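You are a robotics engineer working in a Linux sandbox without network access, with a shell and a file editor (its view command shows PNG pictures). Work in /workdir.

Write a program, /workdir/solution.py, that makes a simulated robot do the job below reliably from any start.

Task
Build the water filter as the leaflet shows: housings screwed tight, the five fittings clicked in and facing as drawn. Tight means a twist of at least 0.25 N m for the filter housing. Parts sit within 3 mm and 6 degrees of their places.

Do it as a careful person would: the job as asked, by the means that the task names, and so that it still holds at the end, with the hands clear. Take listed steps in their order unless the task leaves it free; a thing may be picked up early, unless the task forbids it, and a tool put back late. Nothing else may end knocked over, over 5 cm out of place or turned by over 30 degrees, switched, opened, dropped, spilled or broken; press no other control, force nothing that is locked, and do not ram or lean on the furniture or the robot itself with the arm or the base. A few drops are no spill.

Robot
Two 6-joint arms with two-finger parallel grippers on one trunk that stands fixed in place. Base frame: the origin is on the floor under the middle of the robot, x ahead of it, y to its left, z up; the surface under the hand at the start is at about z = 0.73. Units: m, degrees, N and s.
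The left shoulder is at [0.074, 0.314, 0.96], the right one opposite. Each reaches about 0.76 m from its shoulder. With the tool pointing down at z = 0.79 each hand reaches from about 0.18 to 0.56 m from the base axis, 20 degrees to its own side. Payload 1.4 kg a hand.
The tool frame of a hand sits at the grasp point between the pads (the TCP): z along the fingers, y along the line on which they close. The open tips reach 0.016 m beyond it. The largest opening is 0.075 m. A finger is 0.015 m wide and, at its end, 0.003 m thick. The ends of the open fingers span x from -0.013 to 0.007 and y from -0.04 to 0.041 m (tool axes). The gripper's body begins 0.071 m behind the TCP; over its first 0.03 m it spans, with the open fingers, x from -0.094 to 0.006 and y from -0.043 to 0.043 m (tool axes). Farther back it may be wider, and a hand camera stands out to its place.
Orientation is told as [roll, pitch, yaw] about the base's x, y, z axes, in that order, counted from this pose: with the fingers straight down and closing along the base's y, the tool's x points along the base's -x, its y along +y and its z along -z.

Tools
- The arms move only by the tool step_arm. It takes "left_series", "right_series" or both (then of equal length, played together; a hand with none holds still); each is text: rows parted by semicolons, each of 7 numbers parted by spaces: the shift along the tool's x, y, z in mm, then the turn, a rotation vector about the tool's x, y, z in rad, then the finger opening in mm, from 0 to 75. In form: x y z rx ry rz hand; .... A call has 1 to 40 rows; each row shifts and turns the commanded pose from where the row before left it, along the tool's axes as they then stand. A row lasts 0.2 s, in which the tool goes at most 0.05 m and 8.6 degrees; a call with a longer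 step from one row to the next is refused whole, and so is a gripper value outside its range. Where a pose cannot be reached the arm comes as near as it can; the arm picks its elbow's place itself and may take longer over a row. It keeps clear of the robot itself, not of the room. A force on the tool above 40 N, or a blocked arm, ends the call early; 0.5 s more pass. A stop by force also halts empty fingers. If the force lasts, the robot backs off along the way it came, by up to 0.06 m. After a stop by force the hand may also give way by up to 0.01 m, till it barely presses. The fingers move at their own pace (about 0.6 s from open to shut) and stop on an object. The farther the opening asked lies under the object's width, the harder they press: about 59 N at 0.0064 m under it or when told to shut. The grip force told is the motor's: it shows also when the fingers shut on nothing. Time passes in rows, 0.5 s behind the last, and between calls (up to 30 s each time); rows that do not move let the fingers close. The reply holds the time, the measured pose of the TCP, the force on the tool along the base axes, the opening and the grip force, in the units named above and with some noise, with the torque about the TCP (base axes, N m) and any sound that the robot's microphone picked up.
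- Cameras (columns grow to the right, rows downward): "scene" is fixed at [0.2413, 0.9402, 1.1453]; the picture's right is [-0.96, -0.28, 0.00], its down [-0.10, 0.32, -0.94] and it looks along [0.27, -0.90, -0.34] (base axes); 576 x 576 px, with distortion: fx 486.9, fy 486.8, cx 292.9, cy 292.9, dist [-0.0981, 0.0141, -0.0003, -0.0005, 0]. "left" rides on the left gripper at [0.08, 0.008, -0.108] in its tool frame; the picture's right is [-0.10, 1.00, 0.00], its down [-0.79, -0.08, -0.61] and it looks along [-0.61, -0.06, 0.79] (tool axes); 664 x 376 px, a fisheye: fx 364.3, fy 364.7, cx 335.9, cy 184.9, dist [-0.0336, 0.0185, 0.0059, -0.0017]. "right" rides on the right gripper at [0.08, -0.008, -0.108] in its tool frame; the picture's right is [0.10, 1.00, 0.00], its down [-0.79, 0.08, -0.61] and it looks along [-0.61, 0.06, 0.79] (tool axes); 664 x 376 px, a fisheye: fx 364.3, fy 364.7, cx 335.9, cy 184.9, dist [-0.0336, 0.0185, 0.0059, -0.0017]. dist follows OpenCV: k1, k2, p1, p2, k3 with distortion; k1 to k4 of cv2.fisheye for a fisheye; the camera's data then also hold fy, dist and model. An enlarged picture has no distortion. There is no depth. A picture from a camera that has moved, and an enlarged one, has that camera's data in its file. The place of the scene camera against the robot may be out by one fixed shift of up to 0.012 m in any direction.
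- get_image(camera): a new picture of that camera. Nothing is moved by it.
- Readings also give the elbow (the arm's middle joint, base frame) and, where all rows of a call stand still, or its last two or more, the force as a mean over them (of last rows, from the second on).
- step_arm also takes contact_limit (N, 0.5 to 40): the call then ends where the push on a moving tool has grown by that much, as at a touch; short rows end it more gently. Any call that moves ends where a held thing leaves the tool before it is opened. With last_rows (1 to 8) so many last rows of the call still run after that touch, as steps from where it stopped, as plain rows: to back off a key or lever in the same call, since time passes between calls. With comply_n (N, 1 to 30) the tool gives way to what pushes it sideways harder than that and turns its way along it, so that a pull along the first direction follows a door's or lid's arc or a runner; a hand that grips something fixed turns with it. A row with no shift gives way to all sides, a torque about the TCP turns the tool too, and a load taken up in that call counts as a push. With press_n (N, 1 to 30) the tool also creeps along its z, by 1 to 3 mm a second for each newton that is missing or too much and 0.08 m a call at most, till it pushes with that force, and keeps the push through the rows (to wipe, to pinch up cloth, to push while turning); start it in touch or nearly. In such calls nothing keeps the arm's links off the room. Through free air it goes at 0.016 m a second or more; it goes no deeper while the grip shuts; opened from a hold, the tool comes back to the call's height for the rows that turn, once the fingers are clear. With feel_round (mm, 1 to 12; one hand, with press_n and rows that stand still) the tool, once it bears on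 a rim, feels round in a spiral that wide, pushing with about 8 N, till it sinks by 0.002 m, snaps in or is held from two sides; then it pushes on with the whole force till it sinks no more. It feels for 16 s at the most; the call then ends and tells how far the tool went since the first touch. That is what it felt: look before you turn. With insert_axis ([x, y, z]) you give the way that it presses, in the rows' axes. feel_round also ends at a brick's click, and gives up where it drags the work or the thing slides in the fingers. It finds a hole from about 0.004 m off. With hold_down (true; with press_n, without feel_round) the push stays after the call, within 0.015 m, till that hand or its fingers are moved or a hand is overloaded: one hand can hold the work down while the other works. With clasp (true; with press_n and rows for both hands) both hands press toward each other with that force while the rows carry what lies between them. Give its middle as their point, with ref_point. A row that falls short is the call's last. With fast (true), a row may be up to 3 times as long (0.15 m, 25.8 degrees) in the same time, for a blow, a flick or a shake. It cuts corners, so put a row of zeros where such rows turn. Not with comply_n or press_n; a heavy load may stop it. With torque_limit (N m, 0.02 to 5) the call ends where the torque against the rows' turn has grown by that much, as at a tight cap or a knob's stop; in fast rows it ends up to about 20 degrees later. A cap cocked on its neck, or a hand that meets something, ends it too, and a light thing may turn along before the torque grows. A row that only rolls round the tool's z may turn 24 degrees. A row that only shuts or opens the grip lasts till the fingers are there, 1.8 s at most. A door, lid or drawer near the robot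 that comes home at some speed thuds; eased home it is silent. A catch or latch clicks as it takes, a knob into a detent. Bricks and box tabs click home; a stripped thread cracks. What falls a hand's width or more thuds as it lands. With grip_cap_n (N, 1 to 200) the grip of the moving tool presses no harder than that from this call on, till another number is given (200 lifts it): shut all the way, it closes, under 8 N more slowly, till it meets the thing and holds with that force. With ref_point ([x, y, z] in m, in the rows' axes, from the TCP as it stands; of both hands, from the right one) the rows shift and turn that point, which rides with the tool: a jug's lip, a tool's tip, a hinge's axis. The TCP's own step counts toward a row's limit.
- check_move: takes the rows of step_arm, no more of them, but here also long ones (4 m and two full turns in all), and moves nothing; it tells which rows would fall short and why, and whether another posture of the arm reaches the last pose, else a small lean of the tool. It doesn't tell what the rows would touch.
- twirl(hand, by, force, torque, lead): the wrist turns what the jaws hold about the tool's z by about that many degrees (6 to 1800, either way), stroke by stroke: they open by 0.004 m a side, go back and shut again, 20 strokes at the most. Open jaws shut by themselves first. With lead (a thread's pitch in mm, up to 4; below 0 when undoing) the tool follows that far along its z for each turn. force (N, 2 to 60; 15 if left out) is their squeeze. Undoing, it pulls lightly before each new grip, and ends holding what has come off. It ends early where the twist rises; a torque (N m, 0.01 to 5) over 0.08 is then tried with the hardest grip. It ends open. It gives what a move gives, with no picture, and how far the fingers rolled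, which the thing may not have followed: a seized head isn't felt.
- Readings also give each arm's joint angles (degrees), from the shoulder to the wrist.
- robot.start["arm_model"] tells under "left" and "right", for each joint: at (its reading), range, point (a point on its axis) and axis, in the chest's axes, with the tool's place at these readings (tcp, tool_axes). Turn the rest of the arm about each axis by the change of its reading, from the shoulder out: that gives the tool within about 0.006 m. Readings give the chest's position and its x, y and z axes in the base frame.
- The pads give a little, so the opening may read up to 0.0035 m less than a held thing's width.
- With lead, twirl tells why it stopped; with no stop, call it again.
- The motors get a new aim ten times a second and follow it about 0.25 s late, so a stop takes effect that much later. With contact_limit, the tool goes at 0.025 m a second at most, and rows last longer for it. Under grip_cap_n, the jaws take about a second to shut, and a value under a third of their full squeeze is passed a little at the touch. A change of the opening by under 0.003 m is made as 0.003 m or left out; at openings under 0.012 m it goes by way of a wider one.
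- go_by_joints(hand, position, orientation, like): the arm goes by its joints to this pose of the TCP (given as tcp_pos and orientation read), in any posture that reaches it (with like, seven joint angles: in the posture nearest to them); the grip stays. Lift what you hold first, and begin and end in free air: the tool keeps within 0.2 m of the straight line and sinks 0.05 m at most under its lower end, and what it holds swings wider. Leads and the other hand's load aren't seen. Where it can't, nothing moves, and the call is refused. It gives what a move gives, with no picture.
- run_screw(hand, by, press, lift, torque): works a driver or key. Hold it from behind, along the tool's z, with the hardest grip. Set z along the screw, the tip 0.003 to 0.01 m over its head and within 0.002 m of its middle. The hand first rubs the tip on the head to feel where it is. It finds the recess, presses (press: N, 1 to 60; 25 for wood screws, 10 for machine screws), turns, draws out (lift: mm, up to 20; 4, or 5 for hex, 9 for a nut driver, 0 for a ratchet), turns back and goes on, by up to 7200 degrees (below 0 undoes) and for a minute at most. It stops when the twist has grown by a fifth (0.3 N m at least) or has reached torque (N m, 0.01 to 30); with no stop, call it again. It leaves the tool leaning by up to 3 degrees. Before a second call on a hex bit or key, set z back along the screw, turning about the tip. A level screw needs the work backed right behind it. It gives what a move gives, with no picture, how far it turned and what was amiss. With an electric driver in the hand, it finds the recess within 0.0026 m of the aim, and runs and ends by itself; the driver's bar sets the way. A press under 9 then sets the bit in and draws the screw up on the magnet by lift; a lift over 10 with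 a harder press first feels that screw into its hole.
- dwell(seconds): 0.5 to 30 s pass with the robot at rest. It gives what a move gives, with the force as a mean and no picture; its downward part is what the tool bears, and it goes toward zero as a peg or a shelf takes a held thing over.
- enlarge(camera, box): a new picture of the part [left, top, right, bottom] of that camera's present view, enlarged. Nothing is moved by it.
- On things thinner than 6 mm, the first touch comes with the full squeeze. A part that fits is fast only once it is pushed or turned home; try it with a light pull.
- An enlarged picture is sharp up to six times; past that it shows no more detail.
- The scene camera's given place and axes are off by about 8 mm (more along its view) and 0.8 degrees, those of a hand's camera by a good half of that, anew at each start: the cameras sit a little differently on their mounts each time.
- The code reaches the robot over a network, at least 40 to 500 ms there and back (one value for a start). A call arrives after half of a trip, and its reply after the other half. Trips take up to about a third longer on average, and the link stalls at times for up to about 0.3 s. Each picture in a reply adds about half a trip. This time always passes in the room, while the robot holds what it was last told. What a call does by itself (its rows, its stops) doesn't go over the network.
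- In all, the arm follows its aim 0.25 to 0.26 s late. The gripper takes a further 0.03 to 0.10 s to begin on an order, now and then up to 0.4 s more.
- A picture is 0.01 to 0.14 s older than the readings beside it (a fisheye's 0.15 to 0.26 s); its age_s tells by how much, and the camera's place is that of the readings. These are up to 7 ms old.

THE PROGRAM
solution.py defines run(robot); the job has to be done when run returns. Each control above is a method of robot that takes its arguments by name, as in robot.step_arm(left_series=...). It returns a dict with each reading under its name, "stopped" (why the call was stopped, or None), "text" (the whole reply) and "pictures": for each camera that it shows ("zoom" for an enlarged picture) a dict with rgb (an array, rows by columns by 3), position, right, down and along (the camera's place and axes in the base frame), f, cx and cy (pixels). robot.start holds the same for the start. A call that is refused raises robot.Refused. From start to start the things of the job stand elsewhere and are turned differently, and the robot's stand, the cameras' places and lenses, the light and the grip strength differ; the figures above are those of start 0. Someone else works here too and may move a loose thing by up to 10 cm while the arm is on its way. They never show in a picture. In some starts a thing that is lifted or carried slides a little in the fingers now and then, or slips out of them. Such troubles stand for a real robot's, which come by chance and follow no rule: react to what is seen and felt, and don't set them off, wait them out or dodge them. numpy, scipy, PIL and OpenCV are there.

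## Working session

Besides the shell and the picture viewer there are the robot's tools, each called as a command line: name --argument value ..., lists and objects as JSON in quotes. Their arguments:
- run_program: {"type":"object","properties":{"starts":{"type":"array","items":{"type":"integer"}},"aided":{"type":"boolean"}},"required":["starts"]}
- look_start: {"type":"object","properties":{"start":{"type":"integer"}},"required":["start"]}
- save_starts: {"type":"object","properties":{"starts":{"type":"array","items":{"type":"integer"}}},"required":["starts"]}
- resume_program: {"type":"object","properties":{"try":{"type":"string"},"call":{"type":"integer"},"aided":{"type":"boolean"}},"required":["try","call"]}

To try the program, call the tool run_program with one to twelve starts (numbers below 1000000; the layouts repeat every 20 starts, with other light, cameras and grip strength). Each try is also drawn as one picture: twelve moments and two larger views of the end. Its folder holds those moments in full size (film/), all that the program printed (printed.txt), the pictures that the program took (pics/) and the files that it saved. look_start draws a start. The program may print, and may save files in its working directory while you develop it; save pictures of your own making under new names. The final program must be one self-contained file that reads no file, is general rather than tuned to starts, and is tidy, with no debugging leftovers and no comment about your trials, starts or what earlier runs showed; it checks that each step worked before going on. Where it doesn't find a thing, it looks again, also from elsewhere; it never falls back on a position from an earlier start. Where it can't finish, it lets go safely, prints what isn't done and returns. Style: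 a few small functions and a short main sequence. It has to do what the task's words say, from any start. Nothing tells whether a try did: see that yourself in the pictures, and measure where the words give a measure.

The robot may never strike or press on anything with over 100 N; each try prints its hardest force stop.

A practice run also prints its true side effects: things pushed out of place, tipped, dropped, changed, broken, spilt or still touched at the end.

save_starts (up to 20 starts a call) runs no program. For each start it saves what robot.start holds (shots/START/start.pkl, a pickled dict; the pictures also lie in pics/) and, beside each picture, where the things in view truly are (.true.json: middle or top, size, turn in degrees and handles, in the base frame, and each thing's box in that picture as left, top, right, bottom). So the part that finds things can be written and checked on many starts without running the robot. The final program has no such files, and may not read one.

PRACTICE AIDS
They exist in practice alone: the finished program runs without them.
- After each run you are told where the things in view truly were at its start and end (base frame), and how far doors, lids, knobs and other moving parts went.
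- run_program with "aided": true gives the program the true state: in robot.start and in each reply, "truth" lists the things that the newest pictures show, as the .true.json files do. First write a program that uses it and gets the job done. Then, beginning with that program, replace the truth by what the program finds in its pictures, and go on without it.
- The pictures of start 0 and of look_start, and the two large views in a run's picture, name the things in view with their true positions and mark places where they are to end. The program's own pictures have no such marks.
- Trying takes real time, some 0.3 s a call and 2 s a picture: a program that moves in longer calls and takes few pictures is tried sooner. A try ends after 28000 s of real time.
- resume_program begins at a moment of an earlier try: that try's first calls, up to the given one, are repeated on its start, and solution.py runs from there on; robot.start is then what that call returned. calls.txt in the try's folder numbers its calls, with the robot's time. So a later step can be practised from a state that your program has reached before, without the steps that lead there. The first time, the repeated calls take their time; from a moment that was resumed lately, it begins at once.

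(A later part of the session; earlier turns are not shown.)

```bash
cd /workdir && wc -l src/*.py && cat dev/mk.sh && cat src/s1.py src/s2.py
```

```text
  339 src/s1.py
  290 src/s2.py
  138 src/s3.py
  226 src/s4.py
  114 src/s5.py
  191 src/s6.py
  357 src/s7.py
 1655 total
#!/bin/bash
cd /workdir; cat src/s[1-9].py dev/hooks.py dev/common.py dev/trace.py "$@" > solution.py; OMP_NUM_THREADS=1 python3 -c "import solution"
"""Build the water filter of the leaflet. Lengths are in mm, angles in degrees, forces in N.

The arms' readings are some millimetres and degrees out, so each hand finds its true place by laying a model of
the filter's base onto its camera's pictures. Parts are found, and measured in the grip, in the same way.
"""
import itertools
import re
from contextlib import suppress
from dataclasses import dataclass, replace
from functools import lru_cache

import cv2
import numpy as np
from scipy.linalg import block_diag
from scipy.spatial import ConvexHull
from scipy.spatial.transform import Rotation


class Trouble(Exception):
    """A step did not work."""


# ---------------------------------------------------------------- poses


def frame(position=(0, 0, 0), turn=(0, 0, 0)):
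    """A 4x4 pose from a position and a rotation vector."""
    pose = np.eye(4)
    pose[:3, :3] = cv2.Rodrigues(np.radians(np.asarray(turn, float)))[0]
    pose[:3, 3] = position
    return pose


def carry(pose, points):
    return np.asarray(points, float) @ pose[:3, :3].T + pose[:3, 3]


def inverse(pose):
    return np.linalg.inv(pose)


def nudged(pose, step):
    """The pose shifted by step[:3] and turned about its own origin by step[3:], in outer axes."""
    moved = frame(turn=step[3:]) @ pose
    moved[:3, 3] = pose[:3, 3] + step[:3]
    return moved


def raised(pose, height):
    return frame((0, 0, height)) @ pose


def turned_by(pose, angle):
    return pose @ frame(turn=(0, 0, angle))


def yaw_of(pose):
    return np.degrees(np.arctan2(-pose[0, 1], pose[1, 1]))


def upright(pose):
    return frame(pose[:3, 3], (0, 0, yaw_of(pose)))


def between(start, end):
    """The step for which nudged(start, step) is end."""
    turn = Rotation.from_matrix(end[:3, :3] @ start[:3, :3].T).as_rotvec(degrees=True)
    return np.r_[end[:3, 3] - start[:3, 3], turn]


def slopes_of(poses_of, x, step=0.01):
    """How each of the poses that poses_of(x) gives moves with each entry of x."""
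    moved = np.array([poses_of(x + step * unit) for unit in np.eye(len(x))])
    change = (moved - poses_of(x)) / step
    spin = np.degrees(change[..., :3, :3] @ moved[..., :3, :3].swapaxes(-1, -2))
    return np.concatenate([change[..., :3, 3], spin[..., (2, 0, 1), (1, 2, 0)]], axis=-1).transpose(1, 2, 0)


def along(poses, pace):
    """Poses on straight lines through these, at most pace mm and a fifth as many degrees apart."""
    for start, goal in zip(poses, poses[1:]):
        step = between(start, goal)
        count = int(np.ceil(max(np.linalg.norm(step[:3]), 5 * np.linalg.norm(step[3:])) / pace))
        for k in range(1, count + 1):
            yield nudged(start, step * k / count)


# ---------------------------------------------------------------- shapes


class Shape:
    """The edges that a thing shows, and the convex solids with which it hides and meets others."""

    def __init__(self):
        self.edges = np.zeros((0, 6))
        self.skin = np.zeros((0, 3))
        self.flanks, self.solids = [], []

    def line(self, a, b, spacing=4):
        a, b = np.array(a, float), np.array(b, float)
        length = np.linalg.norm(b - a)
        count = max(1, int(length / spacing))
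        points = a + np.outer((np.arange(count) + 0.5) / count, b - a)
        self.edges = np.vstack([self.edges, np.hstack([points, np.tile((b - a) / length, (count, 1))])])
        return self

    def loop(self, corners, spacing=4):
        for a, b in zip(corners, np.roll(corners, 1, axis=0)):
            self.line(a, b, spacing)
        return self

    def circle(self, radius, z, at=np.eye(4)):
        angle = np.linspace(0, 2 * np.pi, int(np.clip(2 * radius, 16, 48)), endpoint=False)
        c, s, zero = np.cos(angle), np.sin(angle), 0 * angle
        points = carry(at, np.c_[radius * c, radius * s, zero + z])
        self.edges = np.vstack([self.edges, np.hstack([points, np.c_[-s, c, zero] @ at[:3, :3].T])])
        return self

    def lump(self, corners):
        """A solid round these corners, without edges to look for."""
        planes = np.unique(ConvexHull(corners).equations.round(6), axis=0) * (1, 1, 1, -1)
        self.solids.append((planes, None))
        spans = [np.linspace(low, high, 2 + int((high - low) / 9)) for low, high in zip(corners.min(0), corners.max(0))]
        points = np.stack(np.meshgrid(*spans), axis=-1).reshape(-1, 3)
        depth = (planes[:, 3] - points @ planes[:, :3].T).min(1)
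        self.skin = np.vstack([self.skin, corners, points[np.abs(depth) < 3]])
        return self

    def box(self, low, high, spacing=4):
        (x0, y0, z0), (x1, y1, z1) = low, high
        plan = [(x0, y0), (x1, y0), (x1, y1), (x0, y1)]
        for z in (z0, z1):
            self.loop([(x, y, z) for x, y in plan], spacing)
        for x, y in plan:
            self.line((x, y, z0), (x, y, z1), spacing)
        return self.lump(corners_of(low, high))

    def turned(self, profile, bore=0, at=np.eye(4), rims=True):
        """A solid of revolution from its (radius, z) outline, bottom to top."""
        for radius, z in profile * rims:
            self.circle(radius, z, at)
        for (r0, z0), (r1, z1) in zip(profile, profile[1:]):
            if z1 > z0:
                self.flanks.append((r0, z0, r1, z1, at))
                hollow = cone_planes(bore + 1, z0 - 9, bore + 1, z1 + 9, at) if bore else None
                self.solids.append((cone_planes(r0, z0, r1, z1, at), hollow))
                for radius, z in np.linspace((r0, z0), (r1, z1), 2 + int((z1 - z0) / 8)):
                    self.skin = np.vstack([self.skin, Shape().circle(radius, z, at).edges[::2, :3]])
        if bore:
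            self.circle(bore, profile[0][1], at).circle(bore, profile[-1][1], at)
        return self

    def outline(self, eye):
        """Edge points with their directions, the flanks' included, as seen from eye."""
        found = [self.edges]
        for r0, z0, r1, z1, at in self.flanks:
            x, y, z = carry(inverse(at), eye)
            cosine = (r0 + (r1 - r0) * (z - z0) / (z1 - z0)) / max(np.hypot(x, y), 1e-6)
            if abs(cosine) < 1 and z1 - z0 > 3:
                for angle in np.arctan2(y, x) + np.arccos(cosine) * np.array([1, -1]):
                    out = np.array([np.cos(angle), np.sin(angle), 0])
                    ends = carry(at, [out * r0 + (0, 0, z0), out * r1 + (0, 0, z1)])
                    found.append(Shape().line(*ends, spacing=3).edges)
        return np.vstack(found)

    def hides(self, points, eye, margin=-0.4):
        """Which points lie behind this shape, grown by margin."""
        hidden = np.zeros(len(points), bool)
        for planes, hollow in self.solids:
            enter, leave = crossing(planes, points, eye, margin)
            enter, leave = np.maximum(enter, 0), np.minimum(leave, 1)
            struck = enter < leave
            if hollow is not None:
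                start, end = crossing(hollow, points, eye, -margin - 1)
                struck &= (start > enter) | (end < leave)
            hidden |= struck
        return hidden

    def distances(self, points):
        """Roughly how far each point lies outside this shape."""
        return np.min([(points @ planes[:, :3].T - planes[:, 3]).max(1) for planes, _ in self.solids], axis=0)


def corners_of(low, high):
    return np.array(list(itertools.product(*zip(low, high))), float)


def cone_planes(r0, z0, r1, z1, at):
    angle = np.linspace(0, 2 * np.pi, 24, endpoint=False)
    slope = (r1 - r0) / (z1 - z0)
    sides = np.c_[np.cos(angle), np.sin(angle), np.full(24, -slope), np.full(24, r0 - slope * z0)]
    planes = np.vstack([sides / np.hypot(1, slope), [0, 0, 1, z1], [0, 0, -1, -z0]])
    normals = planes[:, :3] @ at[:3, :3].T
    return np.c_[normals, planes[:, 3] + normals @ at[:3, 3]]


def crossing(planes, points, eye, margin):
    """Where the rays from the points to the eye enter and leave a convex solid (0 to 1)."""
    room = planes[:, 3] + margin - points @ planes[:, :3].T
    rate = (eye - points) @ planes[:, :3].T
    share = room / np.where(np.abs(rate) < 1e-9, 1e-9, rate)
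    return np.where(rate < 0, share, -np.inf).max(1), np.where(rate >= 0, share, np.inf).min(1)


# ---------------------------------------------------------------- pictures

GAMMA = 1.8


class Picture:
    def __init__(self, data, pose):
        self.data, self.pose, self.blockers = data, pose, []
        self.rgb = cv2.GaussianBlur(np.asarray(data["rgb"], np.float32), (0, 0), 0.7)
        self.edge_maps = lru_cache(lambda blur: edge_maps(self.rgb, blur))

    def project(self, points):
        """Pixels of points that are given in the camera's own frame."""
        data = self.data
        side = np.maximum(np.hypot(points[..., 0], points[..., 1]), 1e-9)
        if data.get("model") == "fisheye":
            angle = np.arctan2(side, points[..., 2])
            out = angle * np.polyval(np.r_[data["dist"][::-1], 1], np.minimum(angle, 1.3) ** 2)
        else:
            out = side / np.maximum(points[..., 2], 1e-3)
        focus = data["f"], data.get("fy", data["f"])
        return points[..., :2] * (out / side)[..., None] * focus + (data["cx"], data["cy"])

    def within(self, pixels, border=3):
        return np.all((pixels > border) & (pixels < np.array(self.rgb.shape[1::-1]) - 1 - border), axis=-1)

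    def sample(self, pixels):
        flat = pixels.reshape(len(pixels), -1, 2).astype(np.float32)
        values = cv2.remap(self.rgb, flat[..., 0], flat[..., 1], cv2.INTER_LINEAR, borderMode=cv2.BORDER_REPLICATE)
        return values.reshape(pixels.shape[:-1] + (3,))

    def colours(self, points):
        """The picture's colours at these places, and whether it shows them."""
        pixels = self.project(carry(inverse(self.pose), points))
        shown = self.within(pixels)
        for other, place, margin in self.blockers:
            shown &= ~other.hides(carry(inverse(place), points), carry(inverse(place), self.pose[:3, 3]), margin)
        return self.sample(pixels), shown

    def visible(self, shape, pose, blockers=()):
        """The edges that the shape shows at this pose, in its own frame; blockers are (shape, pose, margin)."""
        eye = self.pose[:3, 3]
        edges = shape.outline(carry(inverse(pose), eye))
        edges = edges[self.within(self.project(carry(inverse(self.pose) @ pose, edges[:, :3])))]
        for other, place, margin in [(shape, pose, -0.4), *blockers]:
            into = inverse(place)
            edges = edges[~other.hides(carry(into @ pose, edges[:, :3]), carry(into, eye), margin)]
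        return edges


def pixels_and_normals(picture, edges, pose):
    pixels = picture.project(carry(pose, edges[:, :3]))
    along = picture.project(carry(pose, edges[:, :3] + 0.1 * edges[:, 3:])) - pixels
    along /= np.maximum(np.linalg.norm(along, axis=1, keepdims=True), 1e-9)
    return pixels, along[:, ::-1] * (-1, 1)


def nearest_edges(picture, pixels, normals, reach):
    """For each pixel, how far along its normal the picture has an edge, and how clear that is (0 to 1)."""
    offsets = np.arange(-reach - 1.5, reach + 1.6, 0.5)
    line = pixels[:, None] + offsets[:, None] * normals[:, None]
    aside = 1.2 * normals[:, None, ::-1] * (1, -1)
    light = sum(picture.sample(line + k * aside) for k in (-1, 0, 1)) / 3
    light = 255 * (light / 255) ** GAMMA
    steep = np.linalg.norm((light[:, 2:] - light[:, :-2]) / (light.mean(1, keepdims=True) + 25), axis=2)
    before, middle, after = steep[:, :-2], steep[:, 1:-1], steep[:, 2:]
    clear = middle ** 2 / (middle ** 2 + 0.05 ** 2)
    merit = (middle >= before) * (middle >= after) * clear * middle ** 0.3 * np.exp(-(offsets[2:-2] / reach) ** 2)
    pick = np.arange(len(pixels)), merit.argmax(1)
    fine = (after[pick] - before[pick]) / np.maximum(2 * middle[pick] - before[pick] - after[pick], 1e-6)
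    return offsets[2:-2][pick[1]] + 0.25 * np.clip(fine, -1, 1), clear[pick] * (merit[pick] > 0)


def fit(sights, poses_of, doubt, start=None, reaches=(8, 6, 4, 3, 2, 2, 2)):
    """Lay edges onto pictures. Each sight is (picture, edges); poses_of(x) gives their poses in the cameras'
    frames for the unknowns x, which are expected round zero with the covariance doubt.
    Returns x, its covariance and, for each sight, how much of its edges was met and of how much."""
    belief = np.linalg.inv(doubt)
    x = np.zeros(len(doubt)) if start is None else start
    couplings = slopes_of(poses_of, x)
    for reach in reaches:
        normal, right, met = belief.copy(), -belief @ x, []
        for (picture, edges), pose, coupling in zip(sights, poses_of(x), couplings):
            if not len(edges):
                met.append((0, 0))
                continue
            pixels, normals = pixels_and_normals(picture, edges, pose)
            moved = [picture.project(carry(nudged(pose, step), edges[:, :3])) for step in 0.01 * np.eye(6)]
            slopes = ((moved - pixels) * normals).sum(2).T / 0.01 @ coupling
            miss, clear = nearest_edges(picture, pixels, normals, reach)
            weight = clear * picture.within(pixels) / (1 + (2.5 * miss / reach) ** 2)
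            normal += slopes.T @ (slopes * weight[:, None])
            right += slopes.T @ (weight * miss)
            worth = 1 - 0.7 * np.abs(edges[:, 5])
            met.append((worth @ ((clear > 0.3) & (np.abs(miss) < 1.2)), worth.sum()))
        x = x + np.linalg.solve(normal, right)
    return x, np.linalg.inv(normal), np.array(met)


def share_of(met):
    """The share of edges that were met; a few alone do not count for much."""
    return met[:, 0].sum() / max(20, met[:, 1].sum())


def edge_maps(rgb, blur):
    """Edge strength for each of eight normal directions."""
    dx, dy = (cv2.Sobel(np.log(rgb + 25), cv2.CV_32F, i, 1 - i) / 8 for i in (1, 0))
    total = (dx ** 2 + dy ** 2).sum(2)
    maps = []
    for angle in np.arange(8) * np.pi / 8:
        power = ((dx * np.cos(angle) + dy * np.sin(angle)) ** 2).sum(2)
        strength = ((power / (total + 1e-9)) ** 4 * total / (total + 0.05 ** 2)).astype(np.float32)
        maps.append(cv2.GaussianBlur(strength, (0, 0), blur) - cv2.GaussianBlur(strength, (0, 0), 4 * blur))
    return np.array(maps)


def edge_scores(picture, edges, poses, blur=2):
    """How well the edges lie on the picture's for each of many poses in the camera's frame."""
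    maps, scores = picture.edge_maps(blur), []
    for batch in np.array_split(poses, 1 + len(poses) * len(edges) // 200000):
        points = edges[:, :3] @ batch[:, :3, :3].transpose(0, 2, 1) + batch[:, None, :3, 3]
        pixels = picture.project(points)
        along = picture.project(points + edges[:, 3:] @ batch[:, :3, :3].transpose(0, 2, 1)) - pixels
< truncated lines 339-348 >
...s.product(*(np.arange(-(e // s), e // s + 1) * s for e, s in ranges))), float)


# ---------------------------------------------------------------- the robot's build

CHEST = frame((0, 0, 960))
DOWNWARD = frame(turn=(0, 180, 0))
LINKS = [((20, 0, 0), (0, 1, 0)), ((0, 0, 264), (0, 1, 0)), ((-60, 0, 245), (0, 1, 0))]
JOINT_LOW, JOINT_HIGH = np.array([-148, -88, 30, -88, 2, -118]), np.array([173, 118, 175, 88, 178, 118])
CAMERA_MOUNT = {"left": frame((80, 7.8, -107), (-28.42, -31.37, 91.75)),
                "right": frame((79.9, -7.8, -107.7), (-30.57, -27.72, 81.1))}
FINGER_BACK = [(5.9, 3.14, 12.4), (6.0, 5.06, 1.4), (6.0, 7.37, -11.6), (6.8, 13.94, -29.6), (6.8, 21.5, -47.6)]
FINGER_FRONT = [(-12.7, 0.77, 10.4), (-22.1, 0.77, -1.6), (-29.6, 0.77, -13.6), (-37.1, 0.77, -25.6)]
FINGERTIP, HAND_MIDDLE = np.array([3.8, 0, 18.2]), (-44, 0, -110)
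OPEN = 75


def hand_pose(position, lean=0, heading=0, roll=0):
    """A tool pose with the fingers leaning from straight down toward the heading."""
    return frame(position, (0, 0, heading)) @ frame(turn=(roll, 0, 0)) @ frame(turn=(0, -lean, 0)) @ DOWNWARD


@lru_cache
def gripper(width):
    """The hand's shape in its tool frame, with the edges of the fingers that its own camera sees."""
    shape = Shape().lump(corners_of((-94, -43, -200), (6, 43, -62)))
    for side in (1, -1):
        def placed(points):
            return (np.array(points) + (0, width / 2, 0)) * (1, side, 1)
        for curve in (FINGER_BACK, FINGER_FRONT)[:1 + (width > 30)]:
            for a, b in zip(placed(curve), placed(curve)[1:]):
                shape.line(a, b, 2.5)
        shape.line(*placed([(3.8, 0.5, 18.2), (3.8, 2, 18.2)]), 0.5)
        knuckle = [(6, 0, -12), (-29, 0, -12), (6, 7.5, -12), (-29, 5, -12)]
        shape.lump(placed(knuckle + [(6, 0, 16), (-9, 0, 16), (6, 3, 16), (-9, 3, 16)]))
        shape.lump(placed(knuckle + [(6, 0, -66), (-66, 0, -66), (6, 28, -66), (-66, 20, -66)]))
    return shape


CAMERA_CORNERS = corners_of((68, -24, -134), (102, 24, -100))
CAMERA_BODY = Shape().lump(np.vstack([CAMERA_CORNERS, corners_of((0, -15, -190), (6, 15, -130))]))
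HAND_SKIN = np.vstack([gripper(OPEN).skin, CAMERA_BODY.skin])


def chain(joints, side):
    """The TCP's pose in the chest's frame at six joint angles, with each joint's axis and a point on it."""
    links = [((60, 300 * side, 0), (0, 0, -side)), *LINKS, ((0, 0, 73.5), (-side, 0, 0)), ((0, 0, 0), (0, 0, -side))]
    pose, axes, points = np.eye(4), [], []
    for (offset, axis), angle in zip(links, joints - np.array([0, 0, 0, 0, 90, 0])):
        pose = pose @ frame(offset, np.multiply(axis, angle))
        axes.append(pose[:3, :3] @ axis)
        points.append(pose[:3, 3])
    return pose @ frame((44.1, 0, 166.8)), np.array(axes), np.array(points)


def solve_joints(pose, side):
    """The joint angles, elbow up, for a TCP pose in the chest's frame; beyond its reach the arm is stretched out."""
    wrist = carry(pose, (-44.1, 0, -166.8)) - (60, 300 * side, 0)
    swing = np.degrees(np.arctan2(wrist[1], wrist[0]))
    into = frame(turn=(0, 0, -swing))
    pitch, bend, spin = Rotation.from_matrix((into @ pose)[:3, :3]).as_euler("YXZ", degrees=True)
    out, _, up = carry(into, wrist) - (20, 0, 0) - carry(frame(turn=(0, pitch, 0)), (0, 0, 73.5))
    upper, fore = 264, np.hypot(60, 245)
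    span = np.clip(np.hypot(out, up), upper - fore + 0.01, upper + fore - 0.01)
    shoulder = np.degrees(np.arctan2(out, up) - np.arccos((upper ** 2 + span ** 2 - fore ** 2) / (2 * upper * span)))
    elbow = np.degrees(np.arccos((span ** 2 - upper ** 2 - fore ** 2) / (2 * upper * fore)) + np.arctan2(60, 245))
    flex = (pitch - shoulder - elbow + 180) % 360 - 180
    return np.array([-side * swing, shoulder, elbow, flex, 90 - side * bend, -side * spin])


def levers(joints, side, point=(0, 0, 0)):
    """The lever that a downward force on a point of the tool has about each joint."""
    pose, axes, points = chain(joints, side)
    return (np.cross(carry(pose, point) - points, (0, 0, -1)) * axes).sum(1)


def weight_levers(joints, side):
    return levers(joints, side, HAND_MIDDLE) / 300


# ---------------------------------------------------------------- one arm

# What is unknown of an arm: where it stands against the filter's base (6), its joints' zeros (6), their sag (6)
# and a local rest (6). Until the base is found, it is thought of as in the middle of the robot's reach.
ERROR_MEAN = np.r_[-520, 0, -775, 0, -0.7, 0, np.zeros(6), 0, 0.1, 0.7, 1.3, 0.2, 0, np.zeros(6)]
ERROR_SPREAD = np.r_[25, 40, 8, 0.4, 0.4, 4, 0.6, 0.6, 0.7, 3.5, 2, 2, 0.01, 0.4, 0.5, 0.6, 0.3, 0.01, np.full(6, 0.13)]
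BACKLASH, GIVE = np.array([0.17, 0, 0, 0.03, 0.04, 0.04]), np.array([0.06, 0.06, 0.06, 0, 0, 0])
FRICTION = np.array([0.42, 0.98, 0.55, 0.55, 0.38, 0.4])
RUN_UP = np.array([0.9, 1, 1, 1, 1.2, 1])
SMALLEST_TURN = np.array([0.04, 0.04, 0.05, 0.07, 0.08, 0.1])
STIFFNESS = 1000 * np.radians([80, 80, 80, 10, 10, 10])  # N mm for each degree
MOST_STRAIN = 28  # a joint that lags farther behind its aim counts as blocked


def leeway(joints):
    """How far the joint nearest to one of its limits is from it."""
    return min(*(joints - JOINT_LOW), *(JOINT_HIGH - joints))


def halted(reply):
    """Why a call ended early or fell short, if it did."""
    return reply.get("stopped") or next((note for key, note in reply.items() if "out of reach" in key), None)


class Stopped(Trouble):
    """A move ended early."""


class Arm:
    """Moves a hand to true poses: it keeps an estimate of the readings' errors and of the joints' friction."""

    def __init__(self, robot, name, sounds):
        self.robot, self.name, self.side, self.sounds = robot, name, 1 if name == "left" else -1, sounds
        self.mount, self.lens = CAMERA_MOUNT[name], robot.start["pictures"][name]
        self.errors, self.doubt = ERROR_MEAN.copy(), np.diag(ERROR_SPREAD ** 2)
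        self.bias, self.friction = np.zeros(6), FRICTION
        self.joints = self.aim = np.delete(robot.start[f"{name}_joint angles"], 2)
        self.command, self.opening = chain(self.aim, self.side)[0], OPEN
        self.adrift, self.placed = True, False
        self.read(robot.start)

    def ask(self, control, **arguments):
        """Call one of the robot's controls, and note what is heard of catches that take or let go."""
        reply = control(**arguments)
        self.sounds.extend(re.findall("snap|pop", reply.get("heard", "")))
        return reply

    def read(self, reply):
        told = frame(np.multiply(reply[f"{self.name}_tcp_pos"], 1000))
        told[:3, :3] = Rotation.from_euler("xyz", reply[f"{self.name}_orientation"], degrees=True).as_matrix()
        motors = solve_joints(inverse(CHEST) @ told @ DOWNWARD, self.side)
        if halted(reply):
            self.aim, self.command, self.adrift = motors, chain(motors, self.side)[0], True
        self.lead = self.aim - self.bias - motors
        self.joints = motors - GIVE * self.lead - BACKLASH * np.tanh(self.lead / 0.2)
        self.weight = weight_levers(self.joints, self.side)
        self.width, self.reply = 1000 * reply[f"{self.name}_width"], reply

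    def forget(self, angle):
        """The local part of the errors fades as the joints turn."""
        keep = np.r_[np.ones(18), np.full(6, np.exp(-0.15 - angle / 25))]
        self.errors = self.errors * keep
        self.doubt = self.doubt * np.outer(keep, keep) + np.diag((1 - keep ** 2) * ERROR_SPREAD ** 2)

    def true_joints(self, errors):
        _, zeros, sag, rest = errors.reshape(4, 6)
        return self.joints + zeros + rest + sag * self.weight

    def pose_with(self, errors):
        return nudged(CHEST, errors[:6]) @ chain(self.true_joints(errors), self.side)[0]

    @property
    def pose(self):
        return self.pose_with(self.errors)

    def own(self, pose):
        """A pose that is given in the robot's own frame."""
        return nudged(CHEST, self.errors[:6]) @ inverse(CHEST) @ pose

    def joints_for(self, goal):
        stand, zeros, sag, rest = self.errors.reshape(4, 6)
        joints = plain = solve_joints(inverse(nudged(CHEST, stand)) @ goal, self.side) - zeros - rest
        for _ in range(2):
            joints = plain - sag * weight_levers(joints, self.side)
        return joints

    def path(self, poses, pace):
        return [self.joints_for(pose) for pose in along(poses, pace)]

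    def drive(self, aims, rest=2, **options):
        """Send the motors through these joint aims, a row for each, and then let them rest."""
        rows = []
        for aim in aims:
            for pose in along([self.command, chain(aim, self.side)[0]], 40):
                row = between(np.eye(4), inverse(self.command) @ pose)
                shift, turn = row[:3].round(1), np.radians(row[3:]).round(4)
                rows.append(" ".join(f"{value:.4f}" for value in (*shift, *turn, self.opening)))
                self.command = self.command @ frame(shift, np.degrees(turn))
            self.aim = aim
        rows += [f"0 0 0 0 0 0 {self.opening:.1f}"] * rest
        for first in range(0, len(rows), 40):
            reply = self.ask(self.robot.step_arm, **{f"{self.name}_series": ";".join(rows[first:][:40])}, **options)
            if halted(reply):
                break
        self.read(reply)
        if halted(reply):
            raise Stopped(f"the {self.name} arm was held up ({halted(reply)})")

    def follow(self, path, free=True):
        """Go through these joint angles, leading each joint by its friction. In free air the lead is learned,
        and the motors are eased at the end so that nothing creeps."""
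        last, ways, aims = self.joints, np.zeros(6), []
        self.forget(np.abs(path[-1] - last).max())
        for joints in path:
            moves = np.abs(joints - last) > SMALLEST_TURN
            ways = np.where(moves, np.sign(joints - last), ways)
            aims = aims or [last + self.bias + 0.9 * ways * self.friction]
            last = np.where(moves, joints, last)
            aims.append(last + self.bias + ways * self.friction)
        self.drive(aims + [aims[-1]] * 2 + [last + self.bias] * free, rest=0)
        if free:
            surprise = np.clip(last - self.joints, -0.8, 0.8) * np.abs(ways)
            self.bias = self.bias + 0.25 * surprise
            self.friction = np.clip(self.friction + 0.06 * ways * surprise, 0.5 * FRICTION, 2 * FRICTION)

    def move(self, *goals, pace=25, free=True):
        self.follow(self.path([self.pose, *goals], pace) or [self.joints], free)

    def lower(self, goal, height=12):
        """Come down onto a pose in free air. Joints stick and jump over small angles, so each is given a run-up."""
        top = raised(goal, height)
        down = [self.joints_for(top), *self.path([top, goal], max(3.1, height / 10))]
        travel = down[-1] - down[0]
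        ways = np.where(np.abs(travel) > 0.3, np.sign(travel), 1)
        extra = ways * np.maximum(RUN_UP - ways * travel, 0)
        path = self.path([self.pose, top], 12)[:-1]
        path += [joints - extra * left for joints, left in zip(down, np.linspace(1, 0, len(down)))]
        self.follow(path)

    def settle(self, goal, allowed, height=12):
        """Come down onto a pose again and again, till the hand stops within the allowed distances of it."""
        for attempt in range(10):
            self.lower(goal, 10 if attempt else height)
            if np.linalg.norm(between(goal, self.pose)[:3] / allowed) < 1 + attempt / 8:
                break

    def strain(self, point, force):
        """How far the motors' aims must lead for the hand to put this force on a point."""
        _, axes, points = chain(self.true_joints(self.errors), self.side)
        into = inverse(nudged(CHEST, self.errors[:6]))
        return (np.cross(carry(into, point) - points, into[:3, :3] @ force) * axes).sum(1) / STIFFNESS

    def rub(self, pose, point, offsets, force):
        """Slide a point that the hand holds through these offsets from a pose, bearing down on it lightly."""
        last, aims = self.joints_for(frame(offsets[0]) @ pose), []
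        for offset, step in zip(offsets[1:], np.diff(offsets, axis=0)):
            joints = self.joints_for(frame(offset) @ pose)
            drag = 0.5 * step / np.linalg.norm(step) - (0, 0, 1)
            lead = 0.8 * self.friction * np.clip((joints - last) / SMALLEST_TURN, -1, 1)
            aims.append(joints + self.bias + lead + self.strain(point, force * drag))
            last = joints
        self.drive(aims, rest=0)

    def push(self, pose, point, force):
        """From a pose in touch, press down on a point and let off again."""
        start, lead = self.joints_for(pose) + self.bias, self.strain(point, (0, 0, -force))
        full = start + lead * min(1, MOST_STRAIN / np.abs(lead).max())
        with suppress(Stopped):
            self.drive([*np.linspace(start, full, 6)[1:], full, *np.linspace(full, start, 5)[1:]], rest=0)
        self.ease()

    def ease(self):
        """Take the strain off the motors where the hand stands."""
        for _ in range(3):
            before = self.joints
            self.drive(np.linspace(self.aim, self.joints + self.bias, 4)[1:], rest=1)
            if np.abs(self.joints - before).max() < 0.3:
                break

    def reset_aim(self):
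        """Set the motors' aim afresh, a little higher up in free air: after a stop it is not known exactly."""
        aim = self.joints_for(raised(self.pose, 5))
        command = chain(aim, self.side)[0]
        told = CHEST @ command @ DOWNWARD
        angles = Rotation.from_matrix(told[:3, :3]).as_euler("xyz", degrees=True)
        with suppress(self.robot.Refused):
            reply = self.ask(self.robot.go_by_joints, hand=self.name, position=(told[:3, 3] / 1000).tolist(),
                             orientation=angles.tolist(), like=np.insert(aim, 2, 0).tolist())
            self.aim, self.command, self.adrift = aim, command, False
            self.read(reply)
            self.drive([])

    def grip(self, opening, force=200):
        self.opening = opening
        with suppress(Stopped):  # only the fingers have to move
            self.drive([], rest=7, grip_cap_n=force)

    def picture(self):
        return Picture(self.ask(self.robot.get_image, camera=self.name)["pictures"][self.name], self.pose @ self.mount)

    def find_mount(self):
        """Measure how the camera sits on the hand, from the fingers in its picture."""
        picture, hand = self.picture(), gripper(round(self.width, 1))
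        edges, steps = picture.visible(hand, self.pose), grid(*[(12, 1.5)] * 3, *[(0, 1)] * 3)

        def seen(step):
            return [inverse(nudged(CAMERA_MOUNT[self.name], step))]
        best = steps[edge_scores(picture, edges, np.array([seen(step)[0] for step in steps]), 3).argmax()]
        step, _, met = fit([(picture, edges)], seen, np.diag([3.3] * 3 + [0.27] * 3) ** 2, best)
        self.mount = inverse(seen(step)[0])
        return share_of(met)
```

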